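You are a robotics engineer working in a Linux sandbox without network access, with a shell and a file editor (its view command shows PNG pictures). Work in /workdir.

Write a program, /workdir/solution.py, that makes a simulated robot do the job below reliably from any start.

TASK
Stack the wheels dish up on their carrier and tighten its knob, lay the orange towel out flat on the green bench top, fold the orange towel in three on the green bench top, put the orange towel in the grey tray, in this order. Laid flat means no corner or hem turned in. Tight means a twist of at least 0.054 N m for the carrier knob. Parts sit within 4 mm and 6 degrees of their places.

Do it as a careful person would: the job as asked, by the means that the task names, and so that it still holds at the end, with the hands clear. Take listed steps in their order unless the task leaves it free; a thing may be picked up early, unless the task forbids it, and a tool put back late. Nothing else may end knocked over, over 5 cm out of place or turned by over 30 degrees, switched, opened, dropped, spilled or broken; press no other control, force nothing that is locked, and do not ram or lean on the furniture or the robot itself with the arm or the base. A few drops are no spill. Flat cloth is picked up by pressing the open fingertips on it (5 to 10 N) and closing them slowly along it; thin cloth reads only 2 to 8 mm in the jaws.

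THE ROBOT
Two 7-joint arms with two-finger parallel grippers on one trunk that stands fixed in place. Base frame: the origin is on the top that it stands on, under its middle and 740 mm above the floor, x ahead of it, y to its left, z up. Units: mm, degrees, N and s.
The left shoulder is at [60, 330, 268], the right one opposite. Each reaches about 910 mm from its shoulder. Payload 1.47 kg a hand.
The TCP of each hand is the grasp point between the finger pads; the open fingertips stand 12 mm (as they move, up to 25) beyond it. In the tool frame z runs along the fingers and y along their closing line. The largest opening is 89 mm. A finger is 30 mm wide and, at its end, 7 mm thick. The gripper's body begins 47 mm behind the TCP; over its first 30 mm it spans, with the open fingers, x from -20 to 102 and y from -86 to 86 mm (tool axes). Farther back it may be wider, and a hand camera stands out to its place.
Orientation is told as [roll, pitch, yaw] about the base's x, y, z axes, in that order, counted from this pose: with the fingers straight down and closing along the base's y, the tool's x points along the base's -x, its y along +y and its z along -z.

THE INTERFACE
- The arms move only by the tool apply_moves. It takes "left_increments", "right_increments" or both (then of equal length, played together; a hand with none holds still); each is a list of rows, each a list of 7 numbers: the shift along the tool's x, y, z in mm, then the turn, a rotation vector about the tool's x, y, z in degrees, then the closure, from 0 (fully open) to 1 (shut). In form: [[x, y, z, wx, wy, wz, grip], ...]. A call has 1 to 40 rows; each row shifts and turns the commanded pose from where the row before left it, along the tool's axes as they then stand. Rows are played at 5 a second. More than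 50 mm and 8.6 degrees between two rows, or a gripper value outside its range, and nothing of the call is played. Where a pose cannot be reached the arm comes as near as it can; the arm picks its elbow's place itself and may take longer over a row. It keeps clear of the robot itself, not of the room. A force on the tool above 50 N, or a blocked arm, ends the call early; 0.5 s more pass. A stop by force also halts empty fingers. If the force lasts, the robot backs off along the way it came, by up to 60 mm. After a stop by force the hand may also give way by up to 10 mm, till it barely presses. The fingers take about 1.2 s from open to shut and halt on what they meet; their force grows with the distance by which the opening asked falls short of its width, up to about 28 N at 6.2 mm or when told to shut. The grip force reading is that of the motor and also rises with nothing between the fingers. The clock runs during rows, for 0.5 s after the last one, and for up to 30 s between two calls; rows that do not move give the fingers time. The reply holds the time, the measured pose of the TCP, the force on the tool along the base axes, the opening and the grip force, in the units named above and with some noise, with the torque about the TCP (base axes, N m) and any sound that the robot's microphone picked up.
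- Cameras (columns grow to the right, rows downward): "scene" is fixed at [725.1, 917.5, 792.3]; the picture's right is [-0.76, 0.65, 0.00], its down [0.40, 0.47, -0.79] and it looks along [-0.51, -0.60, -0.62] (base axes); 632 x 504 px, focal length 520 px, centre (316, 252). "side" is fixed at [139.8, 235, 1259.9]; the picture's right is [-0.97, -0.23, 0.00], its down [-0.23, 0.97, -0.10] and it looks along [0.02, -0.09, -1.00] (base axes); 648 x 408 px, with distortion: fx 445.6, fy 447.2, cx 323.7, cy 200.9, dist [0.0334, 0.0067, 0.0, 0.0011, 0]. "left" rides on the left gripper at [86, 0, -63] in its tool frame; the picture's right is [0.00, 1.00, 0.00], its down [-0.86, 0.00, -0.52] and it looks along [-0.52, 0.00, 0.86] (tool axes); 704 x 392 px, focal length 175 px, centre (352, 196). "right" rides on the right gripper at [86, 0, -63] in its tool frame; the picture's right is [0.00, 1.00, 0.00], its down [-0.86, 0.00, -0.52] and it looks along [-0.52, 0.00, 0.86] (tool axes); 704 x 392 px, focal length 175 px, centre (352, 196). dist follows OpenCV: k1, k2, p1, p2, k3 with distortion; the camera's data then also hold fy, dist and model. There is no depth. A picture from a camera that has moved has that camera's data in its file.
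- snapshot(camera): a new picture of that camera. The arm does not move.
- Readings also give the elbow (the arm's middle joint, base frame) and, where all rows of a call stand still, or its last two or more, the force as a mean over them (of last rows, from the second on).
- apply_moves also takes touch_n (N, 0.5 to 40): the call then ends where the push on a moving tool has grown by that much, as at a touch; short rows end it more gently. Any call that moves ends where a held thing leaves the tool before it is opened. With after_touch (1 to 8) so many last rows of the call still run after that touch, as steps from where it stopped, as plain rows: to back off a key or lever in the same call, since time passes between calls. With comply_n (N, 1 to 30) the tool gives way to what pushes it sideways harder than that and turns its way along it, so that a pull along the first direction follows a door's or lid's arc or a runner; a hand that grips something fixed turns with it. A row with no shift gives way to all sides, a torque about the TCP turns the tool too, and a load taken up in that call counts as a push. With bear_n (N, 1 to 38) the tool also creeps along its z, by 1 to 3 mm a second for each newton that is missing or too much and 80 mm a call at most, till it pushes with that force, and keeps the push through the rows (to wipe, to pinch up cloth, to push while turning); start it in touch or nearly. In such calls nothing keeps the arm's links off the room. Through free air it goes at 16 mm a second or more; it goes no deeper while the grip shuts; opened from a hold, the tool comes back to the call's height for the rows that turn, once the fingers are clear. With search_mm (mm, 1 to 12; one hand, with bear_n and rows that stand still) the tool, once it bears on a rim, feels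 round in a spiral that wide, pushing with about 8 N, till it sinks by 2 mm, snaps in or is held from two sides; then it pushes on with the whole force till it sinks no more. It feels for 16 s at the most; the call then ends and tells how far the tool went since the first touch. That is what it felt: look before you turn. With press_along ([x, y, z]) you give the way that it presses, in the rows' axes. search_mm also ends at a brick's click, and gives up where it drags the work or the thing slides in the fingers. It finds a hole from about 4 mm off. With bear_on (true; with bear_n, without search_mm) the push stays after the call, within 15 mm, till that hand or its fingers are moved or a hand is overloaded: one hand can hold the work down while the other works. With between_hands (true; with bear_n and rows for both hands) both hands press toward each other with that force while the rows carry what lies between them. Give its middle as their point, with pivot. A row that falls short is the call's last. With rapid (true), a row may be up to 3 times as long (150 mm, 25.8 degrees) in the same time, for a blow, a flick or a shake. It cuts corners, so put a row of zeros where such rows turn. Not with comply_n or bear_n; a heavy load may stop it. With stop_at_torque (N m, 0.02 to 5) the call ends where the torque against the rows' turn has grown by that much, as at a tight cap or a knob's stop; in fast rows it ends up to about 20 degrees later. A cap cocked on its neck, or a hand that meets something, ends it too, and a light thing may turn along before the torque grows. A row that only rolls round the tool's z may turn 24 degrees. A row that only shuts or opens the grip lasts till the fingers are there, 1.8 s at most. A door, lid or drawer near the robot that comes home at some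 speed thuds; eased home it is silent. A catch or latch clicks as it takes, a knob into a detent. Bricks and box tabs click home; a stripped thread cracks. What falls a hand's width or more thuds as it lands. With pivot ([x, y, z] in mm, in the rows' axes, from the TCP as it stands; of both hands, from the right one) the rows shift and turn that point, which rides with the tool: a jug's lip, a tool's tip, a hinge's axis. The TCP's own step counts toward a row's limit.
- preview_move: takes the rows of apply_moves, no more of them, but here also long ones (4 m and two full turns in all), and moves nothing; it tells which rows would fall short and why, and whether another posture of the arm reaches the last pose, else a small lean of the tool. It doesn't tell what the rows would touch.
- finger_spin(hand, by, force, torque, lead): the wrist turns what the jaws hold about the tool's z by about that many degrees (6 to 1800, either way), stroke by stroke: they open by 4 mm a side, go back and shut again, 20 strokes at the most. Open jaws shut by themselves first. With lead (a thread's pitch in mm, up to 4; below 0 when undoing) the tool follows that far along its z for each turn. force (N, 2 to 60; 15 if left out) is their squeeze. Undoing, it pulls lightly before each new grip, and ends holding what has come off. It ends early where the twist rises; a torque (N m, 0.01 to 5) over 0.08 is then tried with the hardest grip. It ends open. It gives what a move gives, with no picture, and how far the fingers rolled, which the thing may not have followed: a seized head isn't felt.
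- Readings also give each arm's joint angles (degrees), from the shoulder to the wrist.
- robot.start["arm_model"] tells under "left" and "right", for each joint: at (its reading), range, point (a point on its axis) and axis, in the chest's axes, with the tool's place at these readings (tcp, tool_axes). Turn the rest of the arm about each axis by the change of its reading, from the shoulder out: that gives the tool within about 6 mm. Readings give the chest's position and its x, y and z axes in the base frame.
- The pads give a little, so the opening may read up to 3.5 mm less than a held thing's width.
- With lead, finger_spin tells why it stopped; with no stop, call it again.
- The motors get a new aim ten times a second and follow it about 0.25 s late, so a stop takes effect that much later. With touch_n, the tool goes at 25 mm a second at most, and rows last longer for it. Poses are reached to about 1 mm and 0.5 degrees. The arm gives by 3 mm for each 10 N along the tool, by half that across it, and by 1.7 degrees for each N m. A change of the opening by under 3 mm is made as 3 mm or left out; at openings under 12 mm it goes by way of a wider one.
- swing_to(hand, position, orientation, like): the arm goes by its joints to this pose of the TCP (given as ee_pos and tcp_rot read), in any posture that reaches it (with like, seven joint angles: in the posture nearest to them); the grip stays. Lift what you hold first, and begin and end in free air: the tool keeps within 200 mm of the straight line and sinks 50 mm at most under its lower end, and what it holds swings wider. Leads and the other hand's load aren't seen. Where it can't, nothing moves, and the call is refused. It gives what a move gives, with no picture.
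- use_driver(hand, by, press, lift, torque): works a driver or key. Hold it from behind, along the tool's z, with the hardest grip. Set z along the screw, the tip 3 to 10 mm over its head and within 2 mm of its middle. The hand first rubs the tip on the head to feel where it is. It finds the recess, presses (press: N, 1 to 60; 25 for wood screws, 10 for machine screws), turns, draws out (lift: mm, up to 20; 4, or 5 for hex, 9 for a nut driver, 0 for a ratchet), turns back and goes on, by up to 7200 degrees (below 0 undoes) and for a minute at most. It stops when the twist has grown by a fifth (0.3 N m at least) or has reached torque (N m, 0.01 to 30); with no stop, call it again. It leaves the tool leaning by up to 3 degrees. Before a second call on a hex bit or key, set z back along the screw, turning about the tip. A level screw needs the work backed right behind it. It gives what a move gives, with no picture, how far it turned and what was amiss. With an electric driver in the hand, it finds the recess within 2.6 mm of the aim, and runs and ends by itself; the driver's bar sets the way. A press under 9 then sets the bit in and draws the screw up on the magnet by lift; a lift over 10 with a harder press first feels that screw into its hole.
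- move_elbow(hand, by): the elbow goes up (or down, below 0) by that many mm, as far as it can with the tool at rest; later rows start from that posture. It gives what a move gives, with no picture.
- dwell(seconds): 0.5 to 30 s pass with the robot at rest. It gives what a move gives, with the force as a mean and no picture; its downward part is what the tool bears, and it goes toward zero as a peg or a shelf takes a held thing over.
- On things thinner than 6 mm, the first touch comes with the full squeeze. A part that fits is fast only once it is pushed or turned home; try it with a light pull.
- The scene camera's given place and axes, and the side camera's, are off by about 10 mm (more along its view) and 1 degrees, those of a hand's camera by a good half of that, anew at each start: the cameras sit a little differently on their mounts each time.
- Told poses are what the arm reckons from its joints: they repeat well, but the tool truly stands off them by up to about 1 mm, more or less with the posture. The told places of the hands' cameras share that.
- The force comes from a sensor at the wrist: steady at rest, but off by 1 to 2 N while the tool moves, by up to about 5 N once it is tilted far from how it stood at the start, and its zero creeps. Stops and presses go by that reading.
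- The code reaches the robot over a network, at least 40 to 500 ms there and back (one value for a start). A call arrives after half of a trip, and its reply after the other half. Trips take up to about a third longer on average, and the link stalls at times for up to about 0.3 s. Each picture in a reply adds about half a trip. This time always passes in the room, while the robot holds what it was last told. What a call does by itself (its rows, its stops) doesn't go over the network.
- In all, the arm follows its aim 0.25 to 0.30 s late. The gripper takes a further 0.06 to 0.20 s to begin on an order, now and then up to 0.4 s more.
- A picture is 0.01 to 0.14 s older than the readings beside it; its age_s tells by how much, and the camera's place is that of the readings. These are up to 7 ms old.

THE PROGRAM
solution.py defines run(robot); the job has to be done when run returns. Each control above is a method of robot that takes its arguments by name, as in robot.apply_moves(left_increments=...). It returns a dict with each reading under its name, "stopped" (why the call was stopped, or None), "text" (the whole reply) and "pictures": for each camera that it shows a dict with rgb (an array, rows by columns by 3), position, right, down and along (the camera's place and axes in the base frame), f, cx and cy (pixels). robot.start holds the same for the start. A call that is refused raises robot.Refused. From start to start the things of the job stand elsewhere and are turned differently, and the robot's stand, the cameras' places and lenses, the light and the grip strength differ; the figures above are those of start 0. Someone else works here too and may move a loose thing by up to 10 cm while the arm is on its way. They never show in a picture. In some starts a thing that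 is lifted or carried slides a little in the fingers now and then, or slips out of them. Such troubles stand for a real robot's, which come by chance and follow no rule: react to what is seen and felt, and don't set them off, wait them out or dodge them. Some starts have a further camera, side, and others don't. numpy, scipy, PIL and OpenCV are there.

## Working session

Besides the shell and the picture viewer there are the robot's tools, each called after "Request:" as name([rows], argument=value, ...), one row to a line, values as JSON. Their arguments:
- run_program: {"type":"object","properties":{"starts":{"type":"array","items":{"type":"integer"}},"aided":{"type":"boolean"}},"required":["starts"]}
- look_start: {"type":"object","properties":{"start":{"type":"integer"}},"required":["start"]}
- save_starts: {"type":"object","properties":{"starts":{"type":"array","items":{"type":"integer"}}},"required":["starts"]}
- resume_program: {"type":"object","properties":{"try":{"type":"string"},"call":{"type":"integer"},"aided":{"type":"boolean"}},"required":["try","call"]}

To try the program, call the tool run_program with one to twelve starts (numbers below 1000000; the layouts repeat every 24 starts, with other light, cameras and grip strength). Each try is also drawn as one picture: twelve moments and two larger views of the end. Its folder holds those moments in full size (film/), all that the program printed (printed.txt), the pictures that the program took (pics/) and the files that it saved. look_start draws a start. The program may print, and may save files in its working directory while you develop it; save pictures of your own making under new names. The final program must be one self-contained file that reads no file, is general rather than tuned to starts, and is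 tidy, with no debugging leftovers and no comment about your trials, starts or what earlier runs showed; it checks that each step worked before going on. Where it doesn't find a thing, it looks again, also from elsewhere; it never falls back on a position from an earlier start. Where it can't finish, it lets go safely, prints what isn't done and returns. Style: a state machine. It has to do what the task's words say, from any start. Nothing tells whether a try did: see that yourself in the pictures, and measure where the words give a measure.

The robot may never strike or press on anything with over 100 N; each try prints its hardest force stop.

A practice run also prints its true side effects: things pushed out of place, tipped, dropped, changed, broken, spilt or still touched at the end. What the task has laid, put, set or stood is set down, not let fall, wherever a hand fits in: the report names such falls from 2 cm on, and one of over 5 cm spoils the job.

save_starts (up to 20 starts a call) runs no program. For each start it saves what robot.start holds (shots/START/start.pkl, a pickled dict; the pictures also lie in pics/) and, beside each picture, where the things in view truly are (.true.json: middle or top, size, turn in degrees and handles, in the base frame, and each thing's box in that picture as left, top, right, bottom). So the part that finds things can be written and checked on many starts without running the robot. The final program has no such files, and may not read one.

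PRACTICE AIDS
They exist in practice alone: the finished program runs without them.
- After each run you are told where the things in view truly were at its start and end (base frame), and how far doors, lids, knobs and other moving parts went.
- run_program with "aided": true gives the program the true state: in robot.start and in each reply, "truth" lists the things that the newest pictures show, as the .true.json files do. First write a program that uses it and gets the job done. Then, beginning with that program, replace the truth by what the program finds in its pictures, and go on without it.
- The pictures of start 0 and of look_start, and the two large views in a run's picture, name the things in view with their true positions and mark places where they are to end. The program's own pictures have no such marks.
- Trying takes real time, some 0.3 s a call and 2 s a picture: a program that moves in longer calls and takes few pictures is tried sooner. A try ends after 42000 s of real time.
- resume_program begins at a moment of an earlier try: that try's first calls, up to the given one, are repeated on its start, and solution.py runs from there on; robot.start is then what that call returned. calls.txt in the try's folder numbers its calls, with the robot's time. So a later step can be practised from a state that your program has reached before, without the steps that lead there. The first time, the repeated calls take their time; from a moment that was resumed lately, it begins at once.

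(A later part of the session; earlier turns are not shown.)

```bash
cd /workdir && cat src/b_vision.py
```

```text
# ------------------------------------------------------------------------------------ vision

BENCH_TINT = np.array([0.83, 1.0, 0.78], np.float32)  # red, green and blue, under neutral light
BLUR = 0.8  # pixels by which the mask of a bright thing reaches beyond it
STRAY_LEVEL = 35.0  # about that of the hub of a wheel that has fallen on its edge or onto something


def balanced(image):
    """The image without its camera's colour cast, going by the green bench top."""
    pixels = image[::3, ::3].reshape(-1, 3)
    tints = pixels[pixels[:, 1] > 50.0] / pixels[pixels[:, 1] > 50.0, 1:2]
    bench = tints[(np.abs(tints[:, 0] * tints[:, 2] - 0.62) < 0.16) & (tints[:, 0] < 1.08)]
    return image * BENCH_TINT / np.median(bench, axis=0) if len(bench) > 600 else image


class View:
    """A picture with its camera, corrected by `mount` (shift and rotation vector, camera axes)."""

    def __init__(self, picture, mount=np.zeros(6)):
        self.picture = picture
        self.position, self.axes = mounted(*told_place(picture), mount)
        self.focal = np.array([picture["f"], picture.get("fy", picture["f"])])
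        self.middle = np.array([picture["cx"], picture["cy"]]) - 0.5
        image = cv2.GaussianBlur(np.asarray(picture["rgb"], np.float32), (0, 0), 0.7)
        self.red, self.green, self.blue = cv2.split(balanced(image))

    def project(self, points):
        local = (points - self.position) @ self.axes
        return self.middle + self.focal * local[..., :2] / np.maximum(local[..., 2:], 1.0)

    def on_plane(self, pixels, z):
        """Where the rays through these pixels meet the level z, in plan."""
        flat = (np.asarray(pixels, float) - self.middle) / self.focal
        rays = flat @ self.axes[:, :2].T + self.axes[:, 2]
        return self.position[:2] + rays[..., :2] * (z - self.position[2]) / np.minimum(rays[..., 2:], -1e-3)

    def sample(self, image, points, outside=np.nan):
        pixels = np.clip(self.project(points), -1e4, 1e4).astype(np.float32)
        grid = pixels.reshape(pixels.shape[0], -1, 2)
        values = cv2.remap(np.asarray(image, np.float32), grid, None, cv2.INTER_LINEAR, borderValue=outside)
        return values.reshape(pixels.shape[:-1])

    def shows(self, points):
        """Whether the points lie within the picture and clear of the hand's own fingers."""
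        column, row = np.moveaxis(self.project(points), -1, 0)
        aside, below = np.abs(column - self.middle[0]) / self.focal[0], (row - self.middle[1]) / self.focal[1]
        inside = (np.minimum(column, row) > 2) & (column < self.red.shape[1] - 3) & (row < self.red.shape[0] - 3)
        return inside & ((below < 0.24) | (aside > 0.45 + below))

    def is_above(self, points):
        """Whether the camera looks down on the points steeply enough to place them well."""
        return length(points[..., :2] - self.position[:2]) < 1.7 * self.position[2]

    def greenness(self):
        return np.clip(np.minimum(2 * self.green - self.red - self.blue, 5 * (self.green - self.red)), 0, None)

    def warmth(self):
        return (self.red - self.green - 0.6 * np.maximum(self.green - self.blue, 0)) / (self.red + 15)

    def bench_mask(self):
        return (self.greenness() > 0.17 * self.green + 2) & (self.blue > 0.55 * self.green) & (self.green > 35)

    def hub_mask(self):
        return (self.blue < 0.72 * self.green - 8) & (self.green > 0.8 * self.red) & (self.green < 1.1 * self.red)

    def knob_mask(self):
        return (self.warmth() > 0.28) & (self.green - self.blue < 0.16 * (self.red - self.blue))

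    def dark_mask(self):
        return ~self.bench_mask() & ~self.towel_mask() & (self.green < 135)

    def towel_mask(self):
        return self.warmth() > 0.15


def told_place(picture):
    axes = np.column_stack([picture["right"], picture["down"], picture["along"]])
    return np.array(picture["position"], float), axes


def mounted(position, axes, mount):
    return position + axes @ mount[:3], axes @ Rotation.from_rotvec(mount[3:], degrees=True).as_matrix()


def blobs(mask, least):
    """The pixels (column, row) of each patch of the mask, the largest first."""
    _, labels, stats, _ = cv2.connectedComponentsWithStats(mask.astype(np.uint8))
    sizes = stats[1:, cv2.CC_STAT_AREA]
    return [np.argwhere(labels == index + 1)[:, ::-1] for index in np.argsort(-sizes)[:20] if sizes[index] >= least]


def level_grid(low, high, cell, z):
    x, y = np.meshgrid(np.arange(low[0], high[0], cell), np.arange(low[1], high[1], cell))
    return np.stack([x, y, np.full_like(x, z)], -1)


Fit = namedtuple("Fit", "centre angle grown share")


def round_rim(radius):
    normals = compass(np.arange(0.0, 360.0, 4.0))
    return radius * normals, normals


def oblong_rim(long_side, short_side):
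    points, normals = [], []
    for angle in (0.0, 90.0, 180.0, 270.0):
        for t in np.linspace(-0.85, 0.85, 22):
            points.append((compass(angle) + t * compass(angle + 90)) * [long_side / 2, short_side / 2])
            normals.append(compass(angle))
    return np.array(points), np.array(normals)


def fit_prism(view, feature, rim, heights, centre, angle=0.0, reach=8.0):
    """Fit the silhouette of an upright prism to where `feature` falls off most steeply outward."""
    centre, grown, share = np.array(centre[:2], float), 0.0, 0.0
    for span in (reach, reach / 2, 0.0):
        arms, normals = turned(rim[0], angle), turned(rim[1], angle)
        facing = ((view.position[:2] - centre - arms) * normals).sum(1) > 0
        points = np.column_stack([centre + arms, np.where(facing, *heights)])
        outward = np.column_stack([normals, np.zeros(len(normals))])
        per_mm = np.maximum(length(view.project(points + outward) - view.project(points)), 0.1)
        offsets = np.maximum(span, 2.5 / per_mm)[:, None] * np.linspace(-1, 1, 41)
        profile = view.sample(feature, points[:, None] + offsets[..., None] * outward[:, None])
        fall = np.nan_to_num(profile[:, :-4] - profile[:, 4:]).clip(0)
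        steepest = fall.argmax(1)
        near = np.abs(offsets[:, 2:-2] - offsets[np.arange(len(fall)), steepest + 2][:, None]) * per_mm[:, None] < 2.0
        mass = (fall - 0.5 * fall.max(1, keepdims=True)).clip(0) * near + 1e-9
        found = (mass * offsets[:, 2:-2]).sum(1) / mass.sum(1)
        slope = fall.max(1) / ((offsets[:, 4] - offsets[:, 0]) * per_mm)
        clear = slope > max(0.3 * np.percentile(slope, 75), 2.5)
        if clear.sum() < 12:
            return Fit(centre, angle, grown, 0.0)
        lever = np.radians(arms[:, 0] * normals[:, 1] - arms[:, 1] * normals[:, 0])
        terms = np.column_stack([normals, lever, np.ones(len(normals))])
        change, scale = np.zeros(4), np.maximum(0.5, 0.6 / per_mm)
        for softness in (8.0, 4.0, 2.0, 1.0, 1.0, 1.0):
            weights = clear / scale ** 2 / (1 + ((found - terms @ change) / (softness * scale)) ** 2) ** 2
            prior = np.diag([1e-6, 1e-6, 1e-6, 0.02 * weights.sum() + 1e-6])
            change = np.linalg.solve(terms.T * weights @ terms + prior, terms.T * weights @ found)
        centre, angle, grown = centre + change[:2], angle + change[2], change[3]
        share = np.mean(clear & (np.abs(found - terms @ change) < 1.6 * scale))
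    return Fit(centre, angle, grown, share)


def fit_hub(view, centre, z=HUB_HEIGHT):
    return fit_prism(view, view.red + view.green - 1.5 * view.blue, round_rim(HUB_RADIUS), (z, z), centre, reach=6.0)


def fit_knob(view, centre, z=0.0):
    heights = (z + KNOB_NECK, z + KNOB_HEIGHT)
    return fit_prism(view, view.red - view.green, round_rim(KNOB_RADIUS), heights, centre, reach=6.0)


def fit_foot(view, centre):
    return fit_prism(view, -view.green - 2 * view.greenness(), round_rim(FOOT_RADIUS), (0.0, FOOT_HEIGHT), centre)


class Bench:
    """The outline of the green top, as far as the views show it."""

    def __init__(self, views):
        below = []
        for view in views:
            for patch in blobs(view.bench_mask(), 1500):
                points = view.on_plane(patch, 0.0)
                below.append(points[view.is_above(points)])
        if sum(map(len, below)) < 1500:
            raise Setback("the bench top is not in view")
        points = np.concatenate(below).astype(np.float32)
        hull = cv2.convexHull(points)
        self.corners, self.area = hull[:, 0].astype(float), cv2.contourArea(hull)
        self.inward = turned(unit(np.roll(self.corners, -1, 0) - self.corners), 90.0)
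        self.low, self.high = self.corners.min(0), self.corners.max(0)

    def margin(self, points):
        """How far inside the outline the points lie."""
        return (points[..., :2] @ self.inward.T - (self.corners * self.inward).sum(1)).min(-1)

    def lane(self, points, way):
        """The points' places, a centimetre apart, as they go this way until the last of them has left the top."""
        places = points + np.arange(0.0, 900.0, 10.0)[:, None, None] * compass(way)
        return places[:(self.margin(places) > 0.0).any(1).sum() + 1]


def ring_share(view, mask, centre, radius, z):
    """How much of a level circle the mask covers."""
    ring = centre + round_rim(radius)[0]
    return view.sample(mask, np.column_stack([ring, np.full(len(ring), z)]), 0.0).mean()


def find_hubs(view, bench, z=HUB_HEIGHT):
    """Fits of the yellow hubs at this level."""
    fits = []
    for patch in blobs(view.hub_mask(), 25):
        points = view.on_plane(patch, z)
        centre = (points.min(0) + points.max(0)) / 2
        if bench.margin(centre) > -10 and 28 < np.ptp(points, axis=0).max() < 65:
            fit = fit_hub(view, centre, z)
            if fit.share > 0.6 and -2.5 < fit.grown < 3.4 and all(length(fit.centre - f.centre) > 30 for f in fits):
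                fits.append(fit)
    return fits


def fit_stray(sightings, near):
    """(misfit in pixels, middle, axes) of a wheel in any attitude, from the pixels of its hub in several views."""
    ways = compass(np.arange(0.0, 360.0, 30.0)).T

    def placed(unknowns):
        return unknowns[:3], Rotation.from_rotvec([*unknowns[3:], 0.0], degrees=True).as_matrix()

    def misses(unknowns):
        (middle, axes), rows = placed(unknowns), []
        for view, pixels in sightings:
            face = middle + math.copysign(HUB_HEIGHT / 2, (view.position - middle) @ axes[:, 2]) * axes[:, 2]
            rim = view.project(face + round_rim(HUB_RADIUS)[0] @ axes[:, :2].T)
            rows.append((rim @ ways).max(0) + BLUR - (pixels @ ways).max(0))
        return np.concatenate(rows)

    guesses = [[*near, STRAY_LEVEL, *(tilt * compass(way))] for tilt, way in product((30.0, 85.0), range(0, 360, 45))]
    best = min((least_squares(misses, guess, loss="soft_l1", max_nfev=30) for guess in guesses), key=lambda fit: fit.cost)
    return np.abs(best.fun).mean(), *placed(best.x)


def patch_middle(mask, near):
    """The pixel in the middle of the mask's patch around the given pixel; NaN where there is none."""
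    whole = cv2.morphologyEx(mask.astype(np.uint8), cv2.MORPH_OPEN, np.ones((2, 2)))
    moments = [cv2.moments(cv2.convexHull(patch.astype(np.float32))) for patch in blobs(whole, 150)]
    middles = [np.array([m["m10"], m["m01"]]) / m["m00"] for m in moments if m["m00"] > 0]
    return next((middle for middle in middles if length(middle - near) < 25.0), np.full(2, np.nan))


def find_knobs(view, bench):
    fits = []
    for patch in blobs(view.knob_mask(), 15):
        points = view.on_plane(patch, KNOB_HEIGHT - 4.0)
        if bench.margin(points.mean(0)) > -10 and 18 < np.ptp(points, axis=0).max() < 75:
            fit = fit_knob(view, points.mean(0))
            red = ring_share(view, view.knob_mask(), fit.centre, 8.0, KNOB_HEIGHT - 4.0)
            on_hub = ring_share(view, view.hub_mask(), fit.centre, 24.0, KNOB_HEIGHT)
            if fit.share > 0.45 and -4.5 < fit.grown < 2.5 and red > 0.7 and on_hub < 0.3:
                fits.append(fit)
    return fits


def wheel_topple(view, centre):
    """By how many quarter turns a wheel is off dish up: the dish is bright, its hollow back is shaded."""
    yellow = view.red + view.green - 2 * view.blue
    rim = max(ring_share(view, yellow, centre, radius, HUB_HEIGHT) for radius in (20.0, 21.0, 22.0, 23.0))
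    return 0 if ring_share(view, yellow, centre, 15.0, HUB_HEIGHT) > 0.83 * rim else 2


def knob_topple(view, centre):
    """By how many quarter turns the knob is off upright, going by where its bore lies in a slanting view."""
    places = level_grid(centre - 10.0, centre + 10.1, 0.5, KNOB_HEIGHT)
    red = view.sample(view.red, places, 0.0)
    around = cv2.morphologyEx(red, cv2.MORPH_CLOSE, cv2.getStructuringElement(cv2.MORPH_ELLIPSE, (19, 19)))
    light = cv2.GaussianBlur(red / (around + 1.0), (0, 0), 2.0)
    beyond, beside = turned(places.reshape(-1, 3)[light.argmin(), :2] - centre, -bearing(centre - view.position[:2]))
    print("DEV bore", np.round([beyond, beside], 1), light.min().round(2))
    if light.min() > 0.7 or abs(beside) > 2.0 or not -3.0 < beyond < 4.5:
        return 1
    return 2 if beyond > 0.7 else 0


def is_foot(view, fit, least_share):
    green = ring_share(view, view.bench_mask(), fit.centre, FOOT_RADIUS - 9.0, FOOT_HEIGHT / 2)
    return fit.share > least_share and -3.5 < fit.grown < 1.5 and green < 0.17 and view.shows(at_height(fit.centre, 0.0))


def count_stack(view, carrier):
    """How many wheels are on the carrier, by the level at which a hub fits over its foot."""
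    misfits = [4.0]
    for count in range(1, WHEEL_COUNT + 1):
        fit = fit_hub(view, carrier, hub_level(count))
        seen = fit.share > 0.45 and ring_share(view, view.hub_mask(), fit.centre, 19.0, hub_level(count)) > 0.4
        misfits.append(0.5 * length(fit.centre - carrier) + abs(fit.grown) if seen else math.inf)
    return int(np.argmin(misfits))


def knob_sits_on(view, carrier):
    """Whether a patch of the knob's colour and size shows about where the top of the full stack is."""
    mask, top = view.knob_mask(), STACK_TOP + KNOB_HEIGHT
    return any(ring_share(view, mask, place, 11.0, top) > 0.85 and ring_share(view, mask, place, 26.0, top) < 0.5
               for place in level_grid(carrier - 15.0, carrier + 16.0, 3.0, top).reshape(-1, 3)[:, :2])


def hangs_askew(view, carrier, count):
    """Whether a hub shows about where the top one of so many belongs, but not as a level circle."""
    fit = fit_hub(view, carrier, hub_level(count))
    is_there = ring_share(view, view.hub_mask(), carrier, 12.0, hub_level(count) + 5.0) > 0.6
    print("DEV hub", round(fit.share, 2), round(fit.grown, 1), length(fit.centre - carrier).round(1), is_there)
    return is_there and (fit.share < 0.7 or fit.grown > 0.0 and fit.grown + length(fit.centre - carrier) > 3.2)


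def hub_level(count):
    """Height of the top hub when so many wheels are on the carrier."""
    return FOOT_HEIGHT + (count - 1) * WHEEL_HEIGHT + HUB_HEIGHT


def shape_match(evidence, shape, cell):
    """At each cell of a plan, the mean evidence within the shape less that just around it."""
    reach = cell * math.ceil((length(np.array(shape.half)) + shape.radius + 22.0) / cell)
    gap = shape.gap(level_grid((-reach, -reach), (reach + 1, reach + 1), cell, 0.0))
    inside, around = gap < 0, (gap >= 0) & (gap < 22.0)
    return cv2.filter2D(evidence, -1, inside / inside.sum() - around / around.sum(), borderType=cv2.BORDER_CONSTANT)


def find_carriers(view, bench):
    """Fits of the carrier's dark round foot, bare or under its wheels."""
    cell = 3.0
    grid = level_grid(bench.low, bench.high, cell, 0.0)
    dark = view.dark_mask()
    covered = np.minimum(view.sample(dark, grid, 0.0), view.sample(dark, grid + [0, 0, FOOT_HEIGHT], 0.0))
    match = shape_match(covered * (bench.margin(grid) > 0), Block((0, 0), FOOT_RADIUS - 2.0, 0.0), cell)
    places = list(grid[(match == cv2.dilate(match, np.ones((15, 15)))) & (match > 0.55) & view.shows(grid)][:12])
    places += [fit.centre for count in range(WHEEL_COUNT) for fit in find_hubs(view, bench, hub_level(count + 1))]
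    fits = [fit_foot(view, place) for place in places
            if min(block.gap(place) for block in TRUNK + PEDESTALS) > FOOT_RADIUS - 10]
    return [fit for fit in fits if is_foot(view, fit, 0.57)]


def find_towels(view, bench):
    fits = []
    for patch in blobs(view.towel_mask(), 300):
        points = view.on_plane(patch, 10.0)
        points = points[bench.margin(points) > 0]
        if len(points) > len(patch) / 2 and cv2.contourArea(cv2.convexHull(points.astype(np.float32))) > 6000.0:
            fits.append(Fit(points.mean(0), 0.0, 0.0, min(len(points) / 8000.0, 1.0)))
    return fits


def tray_outline(tray):
    return Block(tray.centre, 0.0, TRAY_HEIGHT, (TRAY_LENGTH / 2, TRAY_WIDTH / 2), tray.angle)


def tray_walls(tray):
    sides = ((TRAY_LENGTH, TRAY_WIDTH), (TRAY_WIDTH, TRAY_LENGTH)) * 2
    return [Block(tray.centre + compass(tray.angle + 90.0 * index) * (across / 2 - 2.5), 3.0, TRAY_HEIGHT,
                  (2.5, along / 2), tray.angle + 90.0 * index) for index, (across, along) in enumerate(sides)]


def find_trays(view, bench):
    cell = 6.0
    grid = level_grid(bench.low, bench.high, cell, TRAY_HEIGHT - 5)
    grey = ~view.bench_mask() & (view.green > 40) & (np.abs(view.red - view.blue) < 0.3 * view.green)
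    evidence = view.sample(grey + 0.6 * view.towel_mask() - view.bench_mask(), grid, 0.0) * (bench.margin(grid) > 0)
    best = (-math.inf, None, None)
    for angle in np.arange(-90.0, 90.0, 4.0):
        match = shape_match(evidence, tray_outline(Fit((0, 0), angle, 0.0, 0.0)), cell)
        if match.max() > best[0]:
            best = (match.max(), grid.reshape(-1, 3)[match.argmax()], angle)
    fit = fit_prism(view, -150 * view.greenness() / (view.green + 20), oblong_rim(TRAY_LENGTH, TRAY_WIDTH),
                    (0.0, TRAY_HEIGHT), best[1], best[2], reach=20.0)
    return [fit] if best[0] > 1.1 and fit.share > 0.5 and abs(fit.grown) < 8.0 else []


Corner = namedtuple("Corner", "point inward angle arms merit index")
Oblong = namedtuple("Oblong", "centre angle length width")


def oblong_corners(oblong, inset=0.0):
    """Far left, far right, near left and near right corner, looking along the oblong's angle."""
    half = np.array([oblong.length, oblong.width]) / 2 - inset
    return oblong.centre + turned(np.array([(1, 1), (1, -1), (-1, 1), (-1, -1)]) * half, oblong.angle)


class Outline:
    """The towel's outline in plan, counterclockwise, as one view shows it."""

    STEP = 2.0

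    def __init__(self, view, near, z=2.0):
        grid = level_grid(near - 330.0, near + 330.0, 1.0, z)
        mask = (view.sample(view.warmth(), grid, -1.0) > 0.12).astype(np.uint8)
        loops = cv2.findContours(mask, cv2.RETR_EXTERNAL, cv2.CHAIN_APPROX_NONE)[0]
        loop = max(loops, key=cv2.contourArea, default=None)
        if loop is None or cv2.contourArea(loop) < 6000.0:
            raise Setback("the towel is not where it was")
        closed = np.concatenate([loop[:1, 0], loop[::-1, 0]]) + grid[0, 0, :2]
        run = np.concatenate([[0.0], np.cumsum(length(np.diff(closed, axis=0)))])
        points = np.stack([np.interp(np.arange(0.0, run[-1], self.STEP), run, axis) for axis in closed.T], -1)
        self.points = (np.roll(points, 1, 0) + 2 * points + np.roll(points, -1, 0)) / 4
        self.area = cv2.contourArea(loop)
        self.is_whole = view.shows(np.column_stack([points, np.full(len(points), z)])).all()
        centre, sides, angle = cv2.minAreaRect(self.points.astype(np.float32))
        self.box = Oblong(np.array(centre), wrap(angle + 90.0 * (sides[1] > sides[0]), 180.0), max(sides), min(sides))

    def depth(self, point):
        """How far inside the outline the point lies."""
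        return cv2.pointPolygonTest(self.points.astype(np.float32), tuple(map(float, point[:2])), True)

    def tip(self, way):
        """The point that lies farthest along the bearing."""
        return self.points[(self.points @ compass(way)).argmax()]

    def bluntness(self, way):
        """How far the cloth falls short of the square corner that the two sides would make along this diagonal."""
        tip, sides = self.tip(way), compass(way + np.array([-45.0, 45.0]))
        lack = ((self.points[length(self.points - tip) < 60.0] - tip) @ sides.T).max(0) @ sides
        return lack @ compass(way)

    def shortfalls(self, one, two):
        """How far the outline falls short of the straight line between two of its points, all along it."""
        return np.array([-self.depth(point) for point in resampled([one, two], 25)])

    def is_still_in(self, view, near):
        """Whether a later view shows this outline around the given point."""
        points = level_grid(near - 48.0, near + 49.0, 6.0, 2.0).reshape(-1, 3)
        depths = np.array([self.depth(point) for point in points])
        parallax = 8.0 if self.area > 0.85 * self.box.length * self.box.width else 18.0
        telling = view.shows(points) & (np.abs(depths) > parallax)
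        cloth = view.sample(view.towel_mask(), points, 0.0) > 0.5
        return cloth[telling & (depths > 0)].sum() >= 0.75 * (telling & (depths > 0)).sum() and (
            cloth[telling & (depths < 0)].sum() <= 0.3 * (telling & (depths < 0)).sum())

    def corners(self):
        """The tips of the outline; their merit is near 1 where they look like a corner of the cloth."""
        points = self.points
        turn = wrap(bearing(np.roll(points, -9, 0) - points) - bearing(points - np.roll(points, 9, 0)))
        peaks = (turn > 32.0) & (turn == np.max([np.roll(turn, by) for by in range(-8, 9)], axis=0))
        corners = []
        for index in np.flatnonzero(peaks):
            sides = [points[(index + way * np.arange(2, 46)) % len(points)] for way in (1, -1)]
            arms = [unit(side[10] - side[1]) for side in sides]
            straight = [self.straight_run(side) for side in sides]
            angle = (bearing(arms[1]) - bearing(arms[0])) % 360.0
            merit = math.exp(-((angle - 88.0) / 26.0) ** 2) * (0.3 + 0.4 * min(straight) + 0.3 * max(straight))
            corners.append(Corner(points[index], compass(bearing(arms[0]) + angle / 2), angle, arms, merit, index))
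        return corners

    @staticmethod
    def straight_run(side):
        """The part of a stretch of outline that runs straight from its start."""
        for end in range(4, len(side)):
            if np.abs((side[:end] - side[0]) @ turned(unit(side[end] - side[0]), 90.0)).max() > 2.5:
                return end / len(side)
        return 1.0


class HandEye:
    """Works out how the hand cameras really sit, from round things seen from several poses."""

    SPREAD = np.array([6.0, 6.0, 8.0, 0.8, 0.8, 0.8])

    def __init__(self):
        self.mount = {hand: np.zeros(6) for hand in HANDS}
        self.marks = {hand: [] for hand in HANDS}
        self.sightings = {hand: [] for hand in HANDS}

    def is_known(self, hand):
        return len(self.sightings[hand]) >= 2 * len(self.marks[hand]) + 2

    def learn(self, hand, view, fits, level=HUB_HEIGHT):
        marks = self.marks[hand]
        for fit in fits:
            if fit.share < 0.85:
                continue
            gate = (0.03 if self.is_known(hand) else 0.12) * length(at_height(fit.centre, 0) - view.position)
            gaps = [length(mark - fit.centre) for mark in marks] + [gate]
            index = int(np.argmin(gaps))
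            if index == len(marks):
                marks.append(fit.centre)
            pixel = view.project(at_height(fit.centre, level))
            self.sightings[hand].append((index, level, *told_place(view.picture), pixel))
        if len(self.sightings[hand]) > len(marks):
            self.solve(hand, view)

    def solve(self, hand, lens):
        index, levels, positions, axes, pixels = (np.array(column) for column in zip(*self.sightings[hand]))

        def misses(unknowns):
            places, turns = mounted(positions, axes, unknowns[:6])
            marks = np.column_stack([unknowns[6:].reshape(-1, 2)[index], levels])
            local = ((marks - places)[:, None] @ turns)[:, 0]
            miss = (lens.middle + lens.focal * local[:, :2] / local[:, 2:] - pixels) / (0.25 + 40.0 / local[:, 2:])
            return np.concatenate([miss.ravel(), unknowns[:6] / self.SPREAD])

        guess = np.concatenate([self.mount[hand], np.ravel(self.marks[hand])])
        answer = least_squares(misses, guess, loss="soft_l1", f_scale=2.0, max_nfev=25).x
        self.mount[hand], self.marks[hand] = answer[:6], list(answer[6:].reshape(-1, 2))
```

```bash
cd /workdir && cat src/a_core.py
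```

```text
"""Stack the wheels on their carrier and tighten its knob, then lay the towel out flat, fold it
in three and put it in the tray.

Units are mm, degrees and N, in the base frame. A pose is [x, y, z, heading, lean_x, lean_y]: the
TCP, the compass direction of the hand's camera side, and how far the wrist leans along x and y.
"""
import math
from collections import Counter, namedtuple
from enum import Enum, auto
from itertools import product

import cv2
import numpy as np
from scipy.optimize import least_squares
from scipy.spatial.transform import Rotation

# The robot.
HANDS = ("left", "right")
OTHER = {"left": "right", "right": "left"}
SIDE = {"left": 1.0, "right": -1.0}
SHOULDER = {"left": np.array([60.0, 330.0, 268.0]), "right": np.array([60.0, -330.0, 268.0])}
UPPER_ARM, FOREARM, WRIST_OFFSET, HAND_LENGTH = 297.7, 351.2, 76.0, 247.0
SHOULDER_HOUSING = 88.0  # how far its middle stands out to the inner side of the arm
WRIST_SPAN = (142.0, 638.0)  # least and greatest distance from the shoulder to the wrist
ROLL_LIMIT = 165.0
ELBOW_SWING_LIMIT = 120.0  # sideways from its highest place
WOUND_UP = 80.0  # twist of the upper arm beyond which raising the elbow no longer undoes it
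ELBOW_BACK_LIMIT = -100.0  # there is a wall behind the robot
OPEN = 88.9
CAMERA = (92.0, 0.0, -72.0)  # middle of a hand camera's housing, in the tool frame

# The things.
WHEEL_COUNT, WHEEL_RADIUS, WHEEL_HEIGHT = 4, 28.0, 26.0
HUB_RADIUS, HUB_HEIGHT = 22.5, 25.5
KNOB_RADIUS, KNOB_HEIGHT, KNOB_NECK, THREAD_PITCH = 14.5, 18.0, 5.0, 1.25
FOOT_RADIUS, FOOT_HEIGHT, ROD_TOP = 45.0, 14.0, 127.0
STACK_TOP = FOOT_HEIGHT + WHEEL_COUNT * WHEEL_HEIGHT
TOWEL_LENGTH, TOWEL_WIDTH = 356.0, 254.0
TRAY_LENGTH, TRAY_WIDTH, TRAY_HEIGHT, TRAY_FLOOR = 330.0, 200.0, 25.0, 4.0


class Setback(Exception):
    """A step went wrong in a way that is worth another attempt."""


class NoWay(Setback):
    """No clear way was found for an arm, and nothing has moved."""


# ---------------------------------------------------------------------------------- geometry

def wrap(angle, period=360.0):
    return (angle + period / 2) % period - period / 2


def length(vector):
    return np.linalg.norm(vector, axis=-1)


def unit(vector):
    return vector / np.maximum(length(vector), 1e-9)[..., None]


def compass(angle):
    return np.stack([np.cos(np.radians(angle)), np.sin(np.radians(angle))], axis=-1)


def bearing(vector):
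    return np.degrees(np.arctan2(vector[..., 1], vector[..., 0]))


def turned(points, angle):
    return np.asarray(points) @ np.array([compass(angle), compass(angle + 90)])


def azimuth(hand, point):
    return bearing(point[..., :2] - SHOULDER[hand][:2])


def at_height(point, z):
    return np.array([point[0], point[1], z], float)


def shifted(pose, shift):
    """The pose moved by an (x, y) or (x, y, z) shift."""
    moved = np.array(pose, float)
    moved[..., :len(shift)] += shift
    return moved


def raised(pose, by):
    return shifted(pose, (0.0, 0.0, by))


def backed_off(pose, by):
    """The pose(s) drawn back along the fingers."""
    return np.concatenate([point_on(pose, (0.0, 0.0, -by)), pose[..., 3:]], axis=-1)


def axes_of(pose):
    """The tool's axes, as columns, for one pose or an array of them."""
    flat = np.reshape(pose, (-1, 6))
    cos, sin = compass(flat[:, 3]).T
    zero = np.zeros(len(flat))
    upright = np.stack([cos, sin, zero, sin, -cos, zero, zero, zero, zero - 1], -1).reshape(-1, 3, 3)
    lean = Rotation.from_rotvec(np.stack([-flat[:, 5], flat[:, 4], zero], -1), degrees=True)
    return (lean.as_matrix() @ upright).reshape(np.shape(pose)[:-1] + (3, 3))


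def pose_of(position, axes):
    up = -axes[:, 2]
    lean = unit(up[:2]) * math.degrees(math.atan2(length(up[:2]), up[2]))
    side = Rotation.from_rotvec([lean[1], -lean[0], 0.0], degrees=True).apply(axes[:, 0])
    return np.array([*position, bearing(side), *lean])


def pose_holding(point, offset, heading, lean=(0.0, 0.0)):
    """The pose(s) at which the tool-frame point `offset` lies at `point`."""
    shape = np.broadcast_shapes(np.shape(point)[:-1], np.shape(heading), np.shape(lean)[:-1])
    pose = np.zeros(shape + (6,))
    pose[..., 3], pose[..., 4:] = heading, lean
    pose[..., :3] = point - point_on(pose, offset)
    return pose


def point_on(pose, offset):
    """Where the tool-frame point `offset` lies at this pose."""
    return pose[..., :3] + (axes_of(pose) @ np.asarray(offset, float)[..., None])[..., 0]


def tip_length(opening):
    """How far the fingertips stand beyond the TCP; they swing out on 55 mm links."""
    return math.sqrt(55.0 ** 2 - (opening / 2 - 9.0) ** 2) - 30.0


def resampled(path, count):
    """`count` evenly numbered points along a sequence of poses or points."""
    path = np.asarray(path, float)
    where = np.linspace(0, len(path) - 1, count)
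    return np.stack([np.interp(where, np.arange(len(path)), column) for column in path.T], -1)


# --------------------------------------------------------------------------- room for the arms

class Block(namedtuple("Block", "centre radius top half angle", defaults=((0.0, 0.0), 0.0))):
    """An upright obstacle: a rectangle with the given half sides, grown by a radius."""

    def gap(self, points):
        """Distance in plan from the points to the outline, negative inside."""
        along = compass(self.angle)
        x, y = points[..., 0] - self.centre[0], points[..., 1] - self.centre[1]
        u = np.abs(x * along[0] + y * along[1]) - self.half[0]
        v = np.abs(y * along[0] - x * along[1]) - self.half[1]
        return corner_distance(u, v) - self.radius

    def distance(self, points):
        return corner_distance(self.gap(points), points[..., 2] - self.top)


def corner_distance(u, v):
    return np.hypot(np.maximum(u, 0), np.maximum(v, 0)) + np.minimum(np.maximum(u, v), 0)


TRUNK = [Block((0.0, 0.0), 26.0, 1500.0), Block((0.0, 0.0), 48.0, 100.0),
         Block((-12.0, 0.0), 4.0, 130.0, (78.0, 26.0))]
PEDESTALS = [Block(SHOULDER[hand][:2], radius, top) for hand in HANDS
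             for radius, top in ((50.0, 320.0), (64.0, 12.0))]


def hand_balls(opening, load):
    """Balls [x, y, z, radius] in the tool frame that cover the hand, its camera and a round load."""
    y, z = opening / 2, tip_length(opening)
    balls = [(*CAMERA, 28), (58, 0, -103, 18), (-48, 0, -105, 30),
             (0, 0, -145, 48), (0, 0, -200, 48), (0, 0, -250, 50)] + ([(0, 0, 19, load)] if load else [])
    for s in (-1, 1):
        balls += [(8, s * (y + 4), z - 7, 7), (-8, s * (y + 4), z - 7, 7), (0, s * (y + 7), z - 30, 15),
                  (0, s * (y + 20), z - 58, 22), (0, s * 25, -85, 38)]
    return np.array(balls, float)


def posture(hand, pose, axes):
    """Wrist and elbow of the elbow-up posture, and the mm that it has to spare of reach and from the wall."""
    shoulder, tool_z = SHOULDER[hand], axes[..., 2]
    heel = pose[..., :3] - HAND_LENGTH * tool_z
    outward = unit((heel - shoulder) * [1, 1, 0])
    wrist = heel - WRIST_OFFSET * unit(outward - (outward * tool_z).sum(-1, keepdims=True) * tool_z)
    span, ahead = length(wrist - shoulder), ((wrist - shoulder) * outward).sum(-1)
    bend = np.arccos(np.clip((UPPER_ARM ** 2 + span ** 2 - FOREARM ** 2) / (2 * UPPER_ARM * span), -1, 1))
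    rise = (np.arctan2(wrist[..., 2] - shoulder[2], ahead) + bend)[..., None]
    elbow = shoulder + UPPER_ARM * (np.cos(rise) * outward + np.sin(rise) * [0, 0, 1])
    from_wall = wall_gap(elbow, SIDE[hand] * outward[..., 1])
    return wrist, elbow, np.minimum.reduce([span - WRIST_SPAN[0], WRIST_SPAN[1] - span, ahead - 110.0, from_wall - 5.0])


def wall_gap(elbow, facing):
    """Room between the wall and the elbow. The forearm's housing stands far out on one side of it, and the
    upper arm's less far on the other; `facing` is the cosine between the forearm's side and the wall's."""
    return elbow[..., 0] - np.maximum(30.0 * np.abs(facing), 85.0 * facing - 20.0) - ELBOW_BACK_LIMIT


class Body:
    """One arm as a set of balls, at a pose or an array of poses."""

    def __init__(self, hand, pose, opening, load=0.0, first_joint=None):
        self.hand, self.pose = hand, pose
        axes, balls = axes_of(pose), hand_balls(opening, load)
        wrist, elbow, self.spare = posture(hand, pose, axes)
        self.span = length(wrist - SHOULDER[hand])
        outer_side = SIDE[hand] * unit(np.cross([0, 0, 1], wrist - SHOULDER[hand]))
        housing = -outer_side if first_joint is None else np.append(compass(-SIDE[hand] * (first_joint + 90.0)), 0.0)
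        links = [wrist + 60.0 * outer_side, SHOULDER[hand] + SHOULDER_HOUSING * housing]
        links += [wrist + t * (elbow - wrist) for t in (0.0, 0.25, 0.5, 0.75, 1.0)]
        links += [elbow + t * (SHOULDER[hand] - elbow) for t in (0.3, 0.6, 1.0)]
        self.in_hand = len(balls)
        self.centres = np.concatenate([pose[..., None, :3] + balls[:, :3] @ np.swapaxes(axes, -1, -2),
                                       np.stack(links, -2)], -2)
        self.radii = np.concatenate([balls[:, 3], [55, 78, 58, 58, 58, 62, 68, 62, 62, 75]])

    def roll(self):
        """How far the last joint may be turned; a sideways lean turns it, the more so with an inward one."""
        ahead, lean = azimuth(self.hand, self.centres[..., 5, :]), self.pose[..., 4:]
        outward, sideways = (lean * compass(ahead)).sum(-1), (lean * compass(ahead + 90.0)).sum(-1)
        upright = self.pose[..., 3] - ahead
        return np.maximum(np.abs(upright), np.abs(upright - sideways * np.clip(1.0 - 0.05 * outward, 0.7, 2.5)))

    def room(self, blocks):
        """The least margin at each pose: of reach, of wrist roll and to the obstacles."""
        count = self.in_hand
        hand, radii = self.centres[..., :count, :], self.radii[:count]
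        margins = [self.spare, ROLL_LIMIT - self.roll(),
                   hand[..., 0, 2] - radii[0], (hand[..., 0] - radii).min(-1) - ELBOW_BACK_LIMIT + 50.0,
                   (length(hand - SHOULDER[self.hand]) - radii).min(-1) - 90.0]
        other_arm = Block(SHOULDER[OTHER[self.hand]][:2], 76.0, 600.0)
        margins += [(block.distance(self.centres) - self.radii).min(-1) for block in TRUNK]
        margins += [(block.distance(hand) - radii).min(-1) for block in [other_arm, *PEDESTALS, *blocks]]
        return np.minimum.reduce(margins)

    def gap_to(self, other):
        apart = length(self.centres[..., :, None, :] - other.centres[..., None, :, :])
        return (apart - self.radii[:, None] - other.radii).min((-1, -2))


def arc(hand, start, goal, bulge, delay):
    """Poses from start to goal that go round the shoulder rather than past it. A `delay` over 1 puts off the roll."""
    def polar(pose):
        angle = azimuth(hand, pose)
        return [angle, length(pose[:2] - SHOULDER[hand][:2]), pose[2], pose[3] - angle,
                pose[4:] @ compass(angle), pose[4:] @ compass(angle + 90)]

    count = 2 + int(max(length(goal[:3] - start[:3]) / 55.0, length(goal[3:] - start[3:]) / 20.0, bulge / 20.0))
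    angle, reach, z, roll, out, across = resampled([polar(start), polar(goal)], count).T
    part = np.linspace(0.0, 1.0, count)
    reach = reach + bulge * np.sin(math.pi * part)
    roll = roll[0] + (roll[-1] - roll[0]) * part / (part + delay * (1.0 - part))
    lean = compass(angle) * out[:, None] + compass(angle + 90) * across[:, None]
    return np.column_stack([SHOULDER[hand][:2] + compass(angle) * reach[:, None], z, angle + roll, lean])


def within_reach(hand, point, nearest, farthest):
    """The point, moved along the line from the shoulder until it lies at a fitting distance."""
    away = point[:2] - SHOULDER[hand][:2]
    return SHOULDER[hand][:2] + unit(away) * np.clip(length(away), nearest, farthest)


def routes(hand, start, goal):
    """Ways from start to goal, the shortest first."""
    for level in (0.0, 125.0, 205.0, 280.0):
        if 0.0 < level <= min(start[2], goal[2]):
            continue
        for nearest in (300.0, 0.0)[level == 0.0:]:
            first, last = (np.array([*within_reach(hand, pose, nearest, math.inf), level, *pose[3:]])
                           if pose[2] < level else pose for pose in (start, goal))
            climb = resampled([start, first], 1 + math.ceil(length(first - start) / 55.0))
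            sink = resampled([last, goal], 1 + math.ceil(length(last - goal) / 55.0))
            for delay, bulge in product((1.0, 5.0, 0.2), (0.0, 80.0, 160.0, -80.0)):
                yield np.concatenate([climb[:-1], arc(hand, first, last, bulge, delay), sink[1:]])


# ------------------------------------------------------------------------------------ motion

class Linkage:
    """Foresees how an arm's joints follow the tool, each step with the least change of angles."""

    def __init__(self, hand, model, chest):
        self.hand, self.rest, self.axes = hand, np.array(model["at"]), unit(np.array(model["axis"]))
        self.points = np.array(model["point"]) + chest
        self.tcp, self.tool_axes = np.array(model["tcp"]) + chest, np.array(model["tool_axes"]).T

    def frames(self, angles):
        """A point on each joint's axis, these axes, the TCP and the tool's axes."""
        turn, shift, points, axes = np.eye(3), np.zeros(3), [], []
        joints = Rotation.from_rotvec(self.axes * (angles - self.rest)[:, None], degrees=True).as_matrix()
        for point, axis, joint in zip(self.points, self.axes, joints):
            points.append(turn @ point + shift)
            axes.append(turn @ axis)
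            turn, shift = turn @ joint, shift + turn @ (point - joint @ point)
        return np.array(points), np.array(axes), turn @ self.tcp + shift, turn @ self.tool_axes

    def off_the_wall(self, angles):
        """The angles at which the tool stands as it does at these, but with the elbow swung some way forward."""
        angles = np.array(angles, float)
        for _ in range(12):
            points, axes, tcp, _ = self.frames(angles)
            idle = np.linalg.svd(np.vstack([np.cross(axes, tcp - points).T, axes.T]))[2][-1]
            angles += math.copysign(3.0, np.cross(axes[:3], points[3] - points[:3])[:, 0] @ idle[:3]) * idle
        return angles

    def clear_steps(self, angles, poses):
        """How many steps the arm can take along the poses: with its elbow at ease, and with it off the wall."""
        angles, gaps, asides, twists = np.array(angles, float), [], [], []
        for pose, goal in zip(poses, axes_of(poses)):
            for part in (0.34, 0.5, 1.0):
                points, axes, tcp, tool_axes = self.frames(angles)
                lack = np.concatenate([pose[:3] - tcp, Rotation.from_matrix(goal @ tool_axes.T).as_rotvec()])
                rates = np.vstack([np.cross(axes, tcp - points).T, axes.T])
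                angles += part * np.degrees(np.linalg.pinv(rates) @ lack).clip(-30.0, 30.0)
            points, axes = self.frames(angles)[:2]
            elbow, wrist = points[[3, 5], :2] - SHOULDER[self.hand][:2]
            gaps.append(wall_gap(points[3], -SIDE[self.hand] * axes[3, 0]))
            asides.append(abs(elbow @ turned(unit(wrist), 90.0)))
            twists.append(abs(angles[2]))
        gaps, asides, twists = np.array([gaps, asides, twists])
        cramped = (gaps < min(0.0, gaps[0] - 5.0)) | (asides > max(ELBOW_SWING_LIMIT, asides[0] + 40.0))
        if twists[0] < WOUND_UP < twists.max():
            cramped[1:] |= twists[1:] > 0.6 * WOUND_UP
        at_wall = gaps < np.minimum(np.where(np.arange(len(gaps)) > 1, -10.0, -28.0), gaps[0] - 2.0)
        return [np.append(barred, True).argmax() - 1 for barred in (cramped, at_wall)]


class Arms:
    """Moves the two arms by poses in the base frame and keeps their latest readings."""

    def __init__(self, robot):
        self.robot, self.reading = robot, robot.start
        self.linkage = {hand: Linkage(hand, robot.start["arm_model"][hand], robot.start["chest position"])
                        for hand in HANDS}
        self.aim = {hand: self.pose(hand) for hand in HANDS}
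        self.opening = {hand: self.width(hand) for hand in HANDS}
        self.was_hindered = False  # on the last way through free air; the next one is then felt out slowly

    def pose(self, hand):
        turn = Rotation.from_euler("xyz", self.reading[hand + "_tcp_rot"], degrees=True)
        pose = pose_of(self.reading[hand + "_ee_pos"], turn.as_matrix() * [-1, 1, -1])
        by_joint = azimuth(hand, pose) + SIDE[hand] * self.joints(hand)[6]
        pose[3] = by_joint + wrap(pose[3] - by_joint)
        return pose

    def joints(self, hand):
        return self.reading[hand + "_joint angles"]

    def width(self, hand):
        return float(np.clip(self.reading[hand + "_gripper_width"], 0.0, OPEN))

    def force(self, hand):
        return np.array(self.reading.get(hand + "_mean force", self.reading[hand + "_contact_force"]))

    def holds(self, hand):
        return self.opening[hand] == 0.0 and self.width(hand) > 1.15

    def body(self, hand):
        return Body(hand, self.aim[hand], self.width(hand), first_joint=self.joints(hand)[0])

    def note(self, reply, hands=()):
        """Take in a reply. A hand that was stopped or fell short goes on from where it is."""
        self.reading = reply
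        for hand in hands:
            pose = self.pose(hand)
            if reply["stopped"] or length(pose - self.aim[hand]) > 8.0:
                self.aim[hand] = pose
        return reply["stopped"]

    def take_over(self, reply, hand):
        """Go on from wherever a built-in skill has left the hand."""
        self.reading = reply
        self.aim[hand] = self.pose(hand)

    def rest(self, seconds):
        self.note(self.robot.dwell(seconds=seconds))

    def follow(self, paths, opening=None, step=40.0, turn=8.0, **options):
        """Lead each hand through its poses, in step with the other. Returns why it stopped, or None.

        `opening` and `step` (mm a row) are one value, or one for each pose.
        """
        count = len(next(iter(paths.values())))
        steps = np.broadcast_to(step, count)
        tracks = {hand: [np.append(self.aim[hand], self.opening[hand])] for hand in paths}
        for index in range(count):
            goals = {hand: np.append(path[index], self.opening[hand] if opening is None
                                     else np.broadcast_to(opening, count)[index]) for hand, path in paths.items()}
            changes = [goals[hand] - tracks[hand][-1] for hand in paths]
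            rows = max(max(length(c[:3]) / steps[index], length(c[3:6]) / turn) for c in changes)
            for hand, track in tracks.items():
                track.extend(resampled([track[-1], goals[hand]], max(1, math.ceil(rows - 1e-6)) + 1)[1:])
        return self.play({hand: np.array(track) for hand, track in tracks.items()}, options)

    def play(self, tracks, options):
        """Send the tracks in calls of up to 40 rows. An elbow that would stray too far is raised, or else swung forward."""
        first, last, lifted, swung = 0, len(next(iter(tracks.values()))) - 1, set(), set()
        while first < last:
            clear = {hand: self.linkage[hand].clear_steps(self.joints(hand), track[first:first + 41, :6])
                     for hand, track in tracks.items()}
            cramped = min(clear, key=clear.get)
            end = first + clear[cramped][0]
            if (cramped, first) in lifted:
                end = max(end, first + min(4, *(steps[1] for steps in clear.values())))
                if end == first and (cramped, first) in swung:
                    return "there is no room for the elbow"
                if end == first:
                    swung.add((cramped, first))
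                    print("DEV swung", cramped, self.robot.n)
                    self.swing(cramped, self.aim[cramped], self.linkage[cramped].off_the_wall(self.joints(cramped)))
                    continue
            if end > first:
                rows = {hand + "_increments": self.rows(track[first:end + 1]) for hand, track in tracks.items()}
                reply = self.robot.apply_moves(**rows, **options)
                for hand, track in tracks.items():
                    self.aim[hand], self.opening[hand] = track[end, :6].copy(), track[end, 6]
                if self.note(reply, tracks):
                    return reply["stopped"]
                if any(length(self.aim[hand][:3] - track[end, :3]) > 35.0 for hand, track in tracks.items()):
                    return "an arm fell short"
            if end < min(first + 40, last):
                lifted.add((cramped, end))
                self.note(self.robot.move_elbow(hand=cramped, by=250))
            first = end
        return None

    @staticmethod
    def rows(track):
        axes = axes_of(track[:, :6])
        into_tool = np.swapaxes(axes[:-1], 1, 2)
        shifts = (into_tool @ np.diff(track[:, :3], axis=0)[..., None])[..., 0]
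        turns = Rotation.from_matrix(into_tool @ axes[1:]).as_rotvec(degrees=True)
        closures = np.clip(1.0 - track[1:, 6] / OPEN, 0.0, 1.0)
        return np.column_stack([shifts, turns, closures]).round(4).tolist()

    def move(self, hand, *poses, **how):
        return self.follow({hand: poses}, **how)

    def grip(self, hand, opening):
        return self.move(hand, self.aim[hand], opening=opening)

    def swing(self, hand, pose, like):
        """Go to the pose by the joints, in the posture nearest to these angles."""
        orientation = Rotation.from_matrix(axes_of(pose) * [-1, 1, -1]).as_euler("xyz", degrees=True)
        reply = self.robot.swing_to(hand=hand, position=pose[:3].tolist(), orientation=orientation.tolist(), like=like.tolist())
        self.take_over(reply, hand)

    def settle(self, hand, pose):
        """Go to a nearby pose in free air and work off what the arm lacks of it."""
        self.move(hand, pose, step=15.0)
        lack = pose - self.pose(hand)
        if length(lack[:2]) > 1.5 or length(lack[4:]) > 1.0:
            self.move(hand, self.aim[hand] + 0.7 * lack)

    def route(self, hand, goal, blocks, opening, load, other, apart):
        """The first way with room to spare that stays `apart` from the other arm, else the roomiest: (margin, poses)."""
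        best = (-math.inf, None)
        for path in routes(hand, self.aim[hand], goal):
            body = Body(hand, resampled(path, 3 * len(path) - 2), opening, load)
            room = body.room(blocks)
            margin = min(room.min() - min(room[0] - 2.0, room[-1] - 2.0, 12.0), body.gap_to(other).min() - apart)
            if margin > best[0]:
                best = (margin, path)
            if margin >= 0.0:
                break
        return best

    def stages(self, goals, blocks, opening, load):
        """The paths to the goals: both hands at once where they keep apart, else one after the other."""
        wide = {hand: max(self.width(hand), opening or 0.0) for hand in HANDS}
        now = {hand: self.body(hand) for hand in HANDS}
        then = {hand: Body(hand, goals[hand], wide[hand]) if hand in goals else now[hand] for hand in HANDS}
        apart = min(now["left"].gap_to(now["right"]), then["left"].gap_to(then["right"]), 45.0) - 4.0

        def way(hand, bodies):
            return self.route(hand, goals[hand], blocks, wide[hand], load, bodies[OTHER[hand]], apart)

        late = {hand: way(hand, then) for hand in goals}
        count = max(len(path) for _, path in late.values())
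        stages = [{hand: resampled(path, count) for hand, (_, path) in late.items()}]
        margin = min(margin for margin, _ in late.values())
        if len(goals) == 2:
            gaps = Body("left", stages[0]["left"], wide["left"]).gap_to(Body("right", stages[0]["right"], wide["right"]))
            if gaps.min() < apart or margin < 0.0:
                early = {hand: way(hand, now) for hand in HANDS}
                lead = max(HANDS, key=lambda hand: min(early[hand][0], late[OTHER[hand]][0]))
                margin = min(early[lead][0], late[OTHER[lead]][0])
                stages = [{lead: early[lead][1]}, {OTHER[lead]: late[OTHER[lead]][1]}]
        if margin < -12.0:
            raise NoWay("there is no clear way for the arm")
        return stages

    def travel(self, goals, blocks, opening=None, load=0.0):
        """Bring one hand or both through free air to their goals."""
        pace = dict(step=28.0, turn=8.4) if load else dict(rapid=True, step=70.0, turn=23.0)
        pace = dict(step=12.0, turn=4.0, touch_n=12.0) if self.was_hindered else pace
        for stage in self.stages(goals, blocks, opening, load) if goals else []:
            self.was_hindered = True
            stopped = self.follow({hand: [*path[1:], path[-1]] for hand, path in stage.items()}, opening, **pace)
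            if stopped:
                raise Setback(stopped)
            for hand in stage:
                if length(self.pose(hand) - goals[hand]) > 8.0:
                    self.move(hand, goals[hand], step=15.0, turn=4.0, touch_n=12.0)
                if length(self.pose(hand) - goals[hand]) > 8.0:
                    raise Setback(f"the {hand} arm fell short of its goal")
            self.was_hindered = False
```

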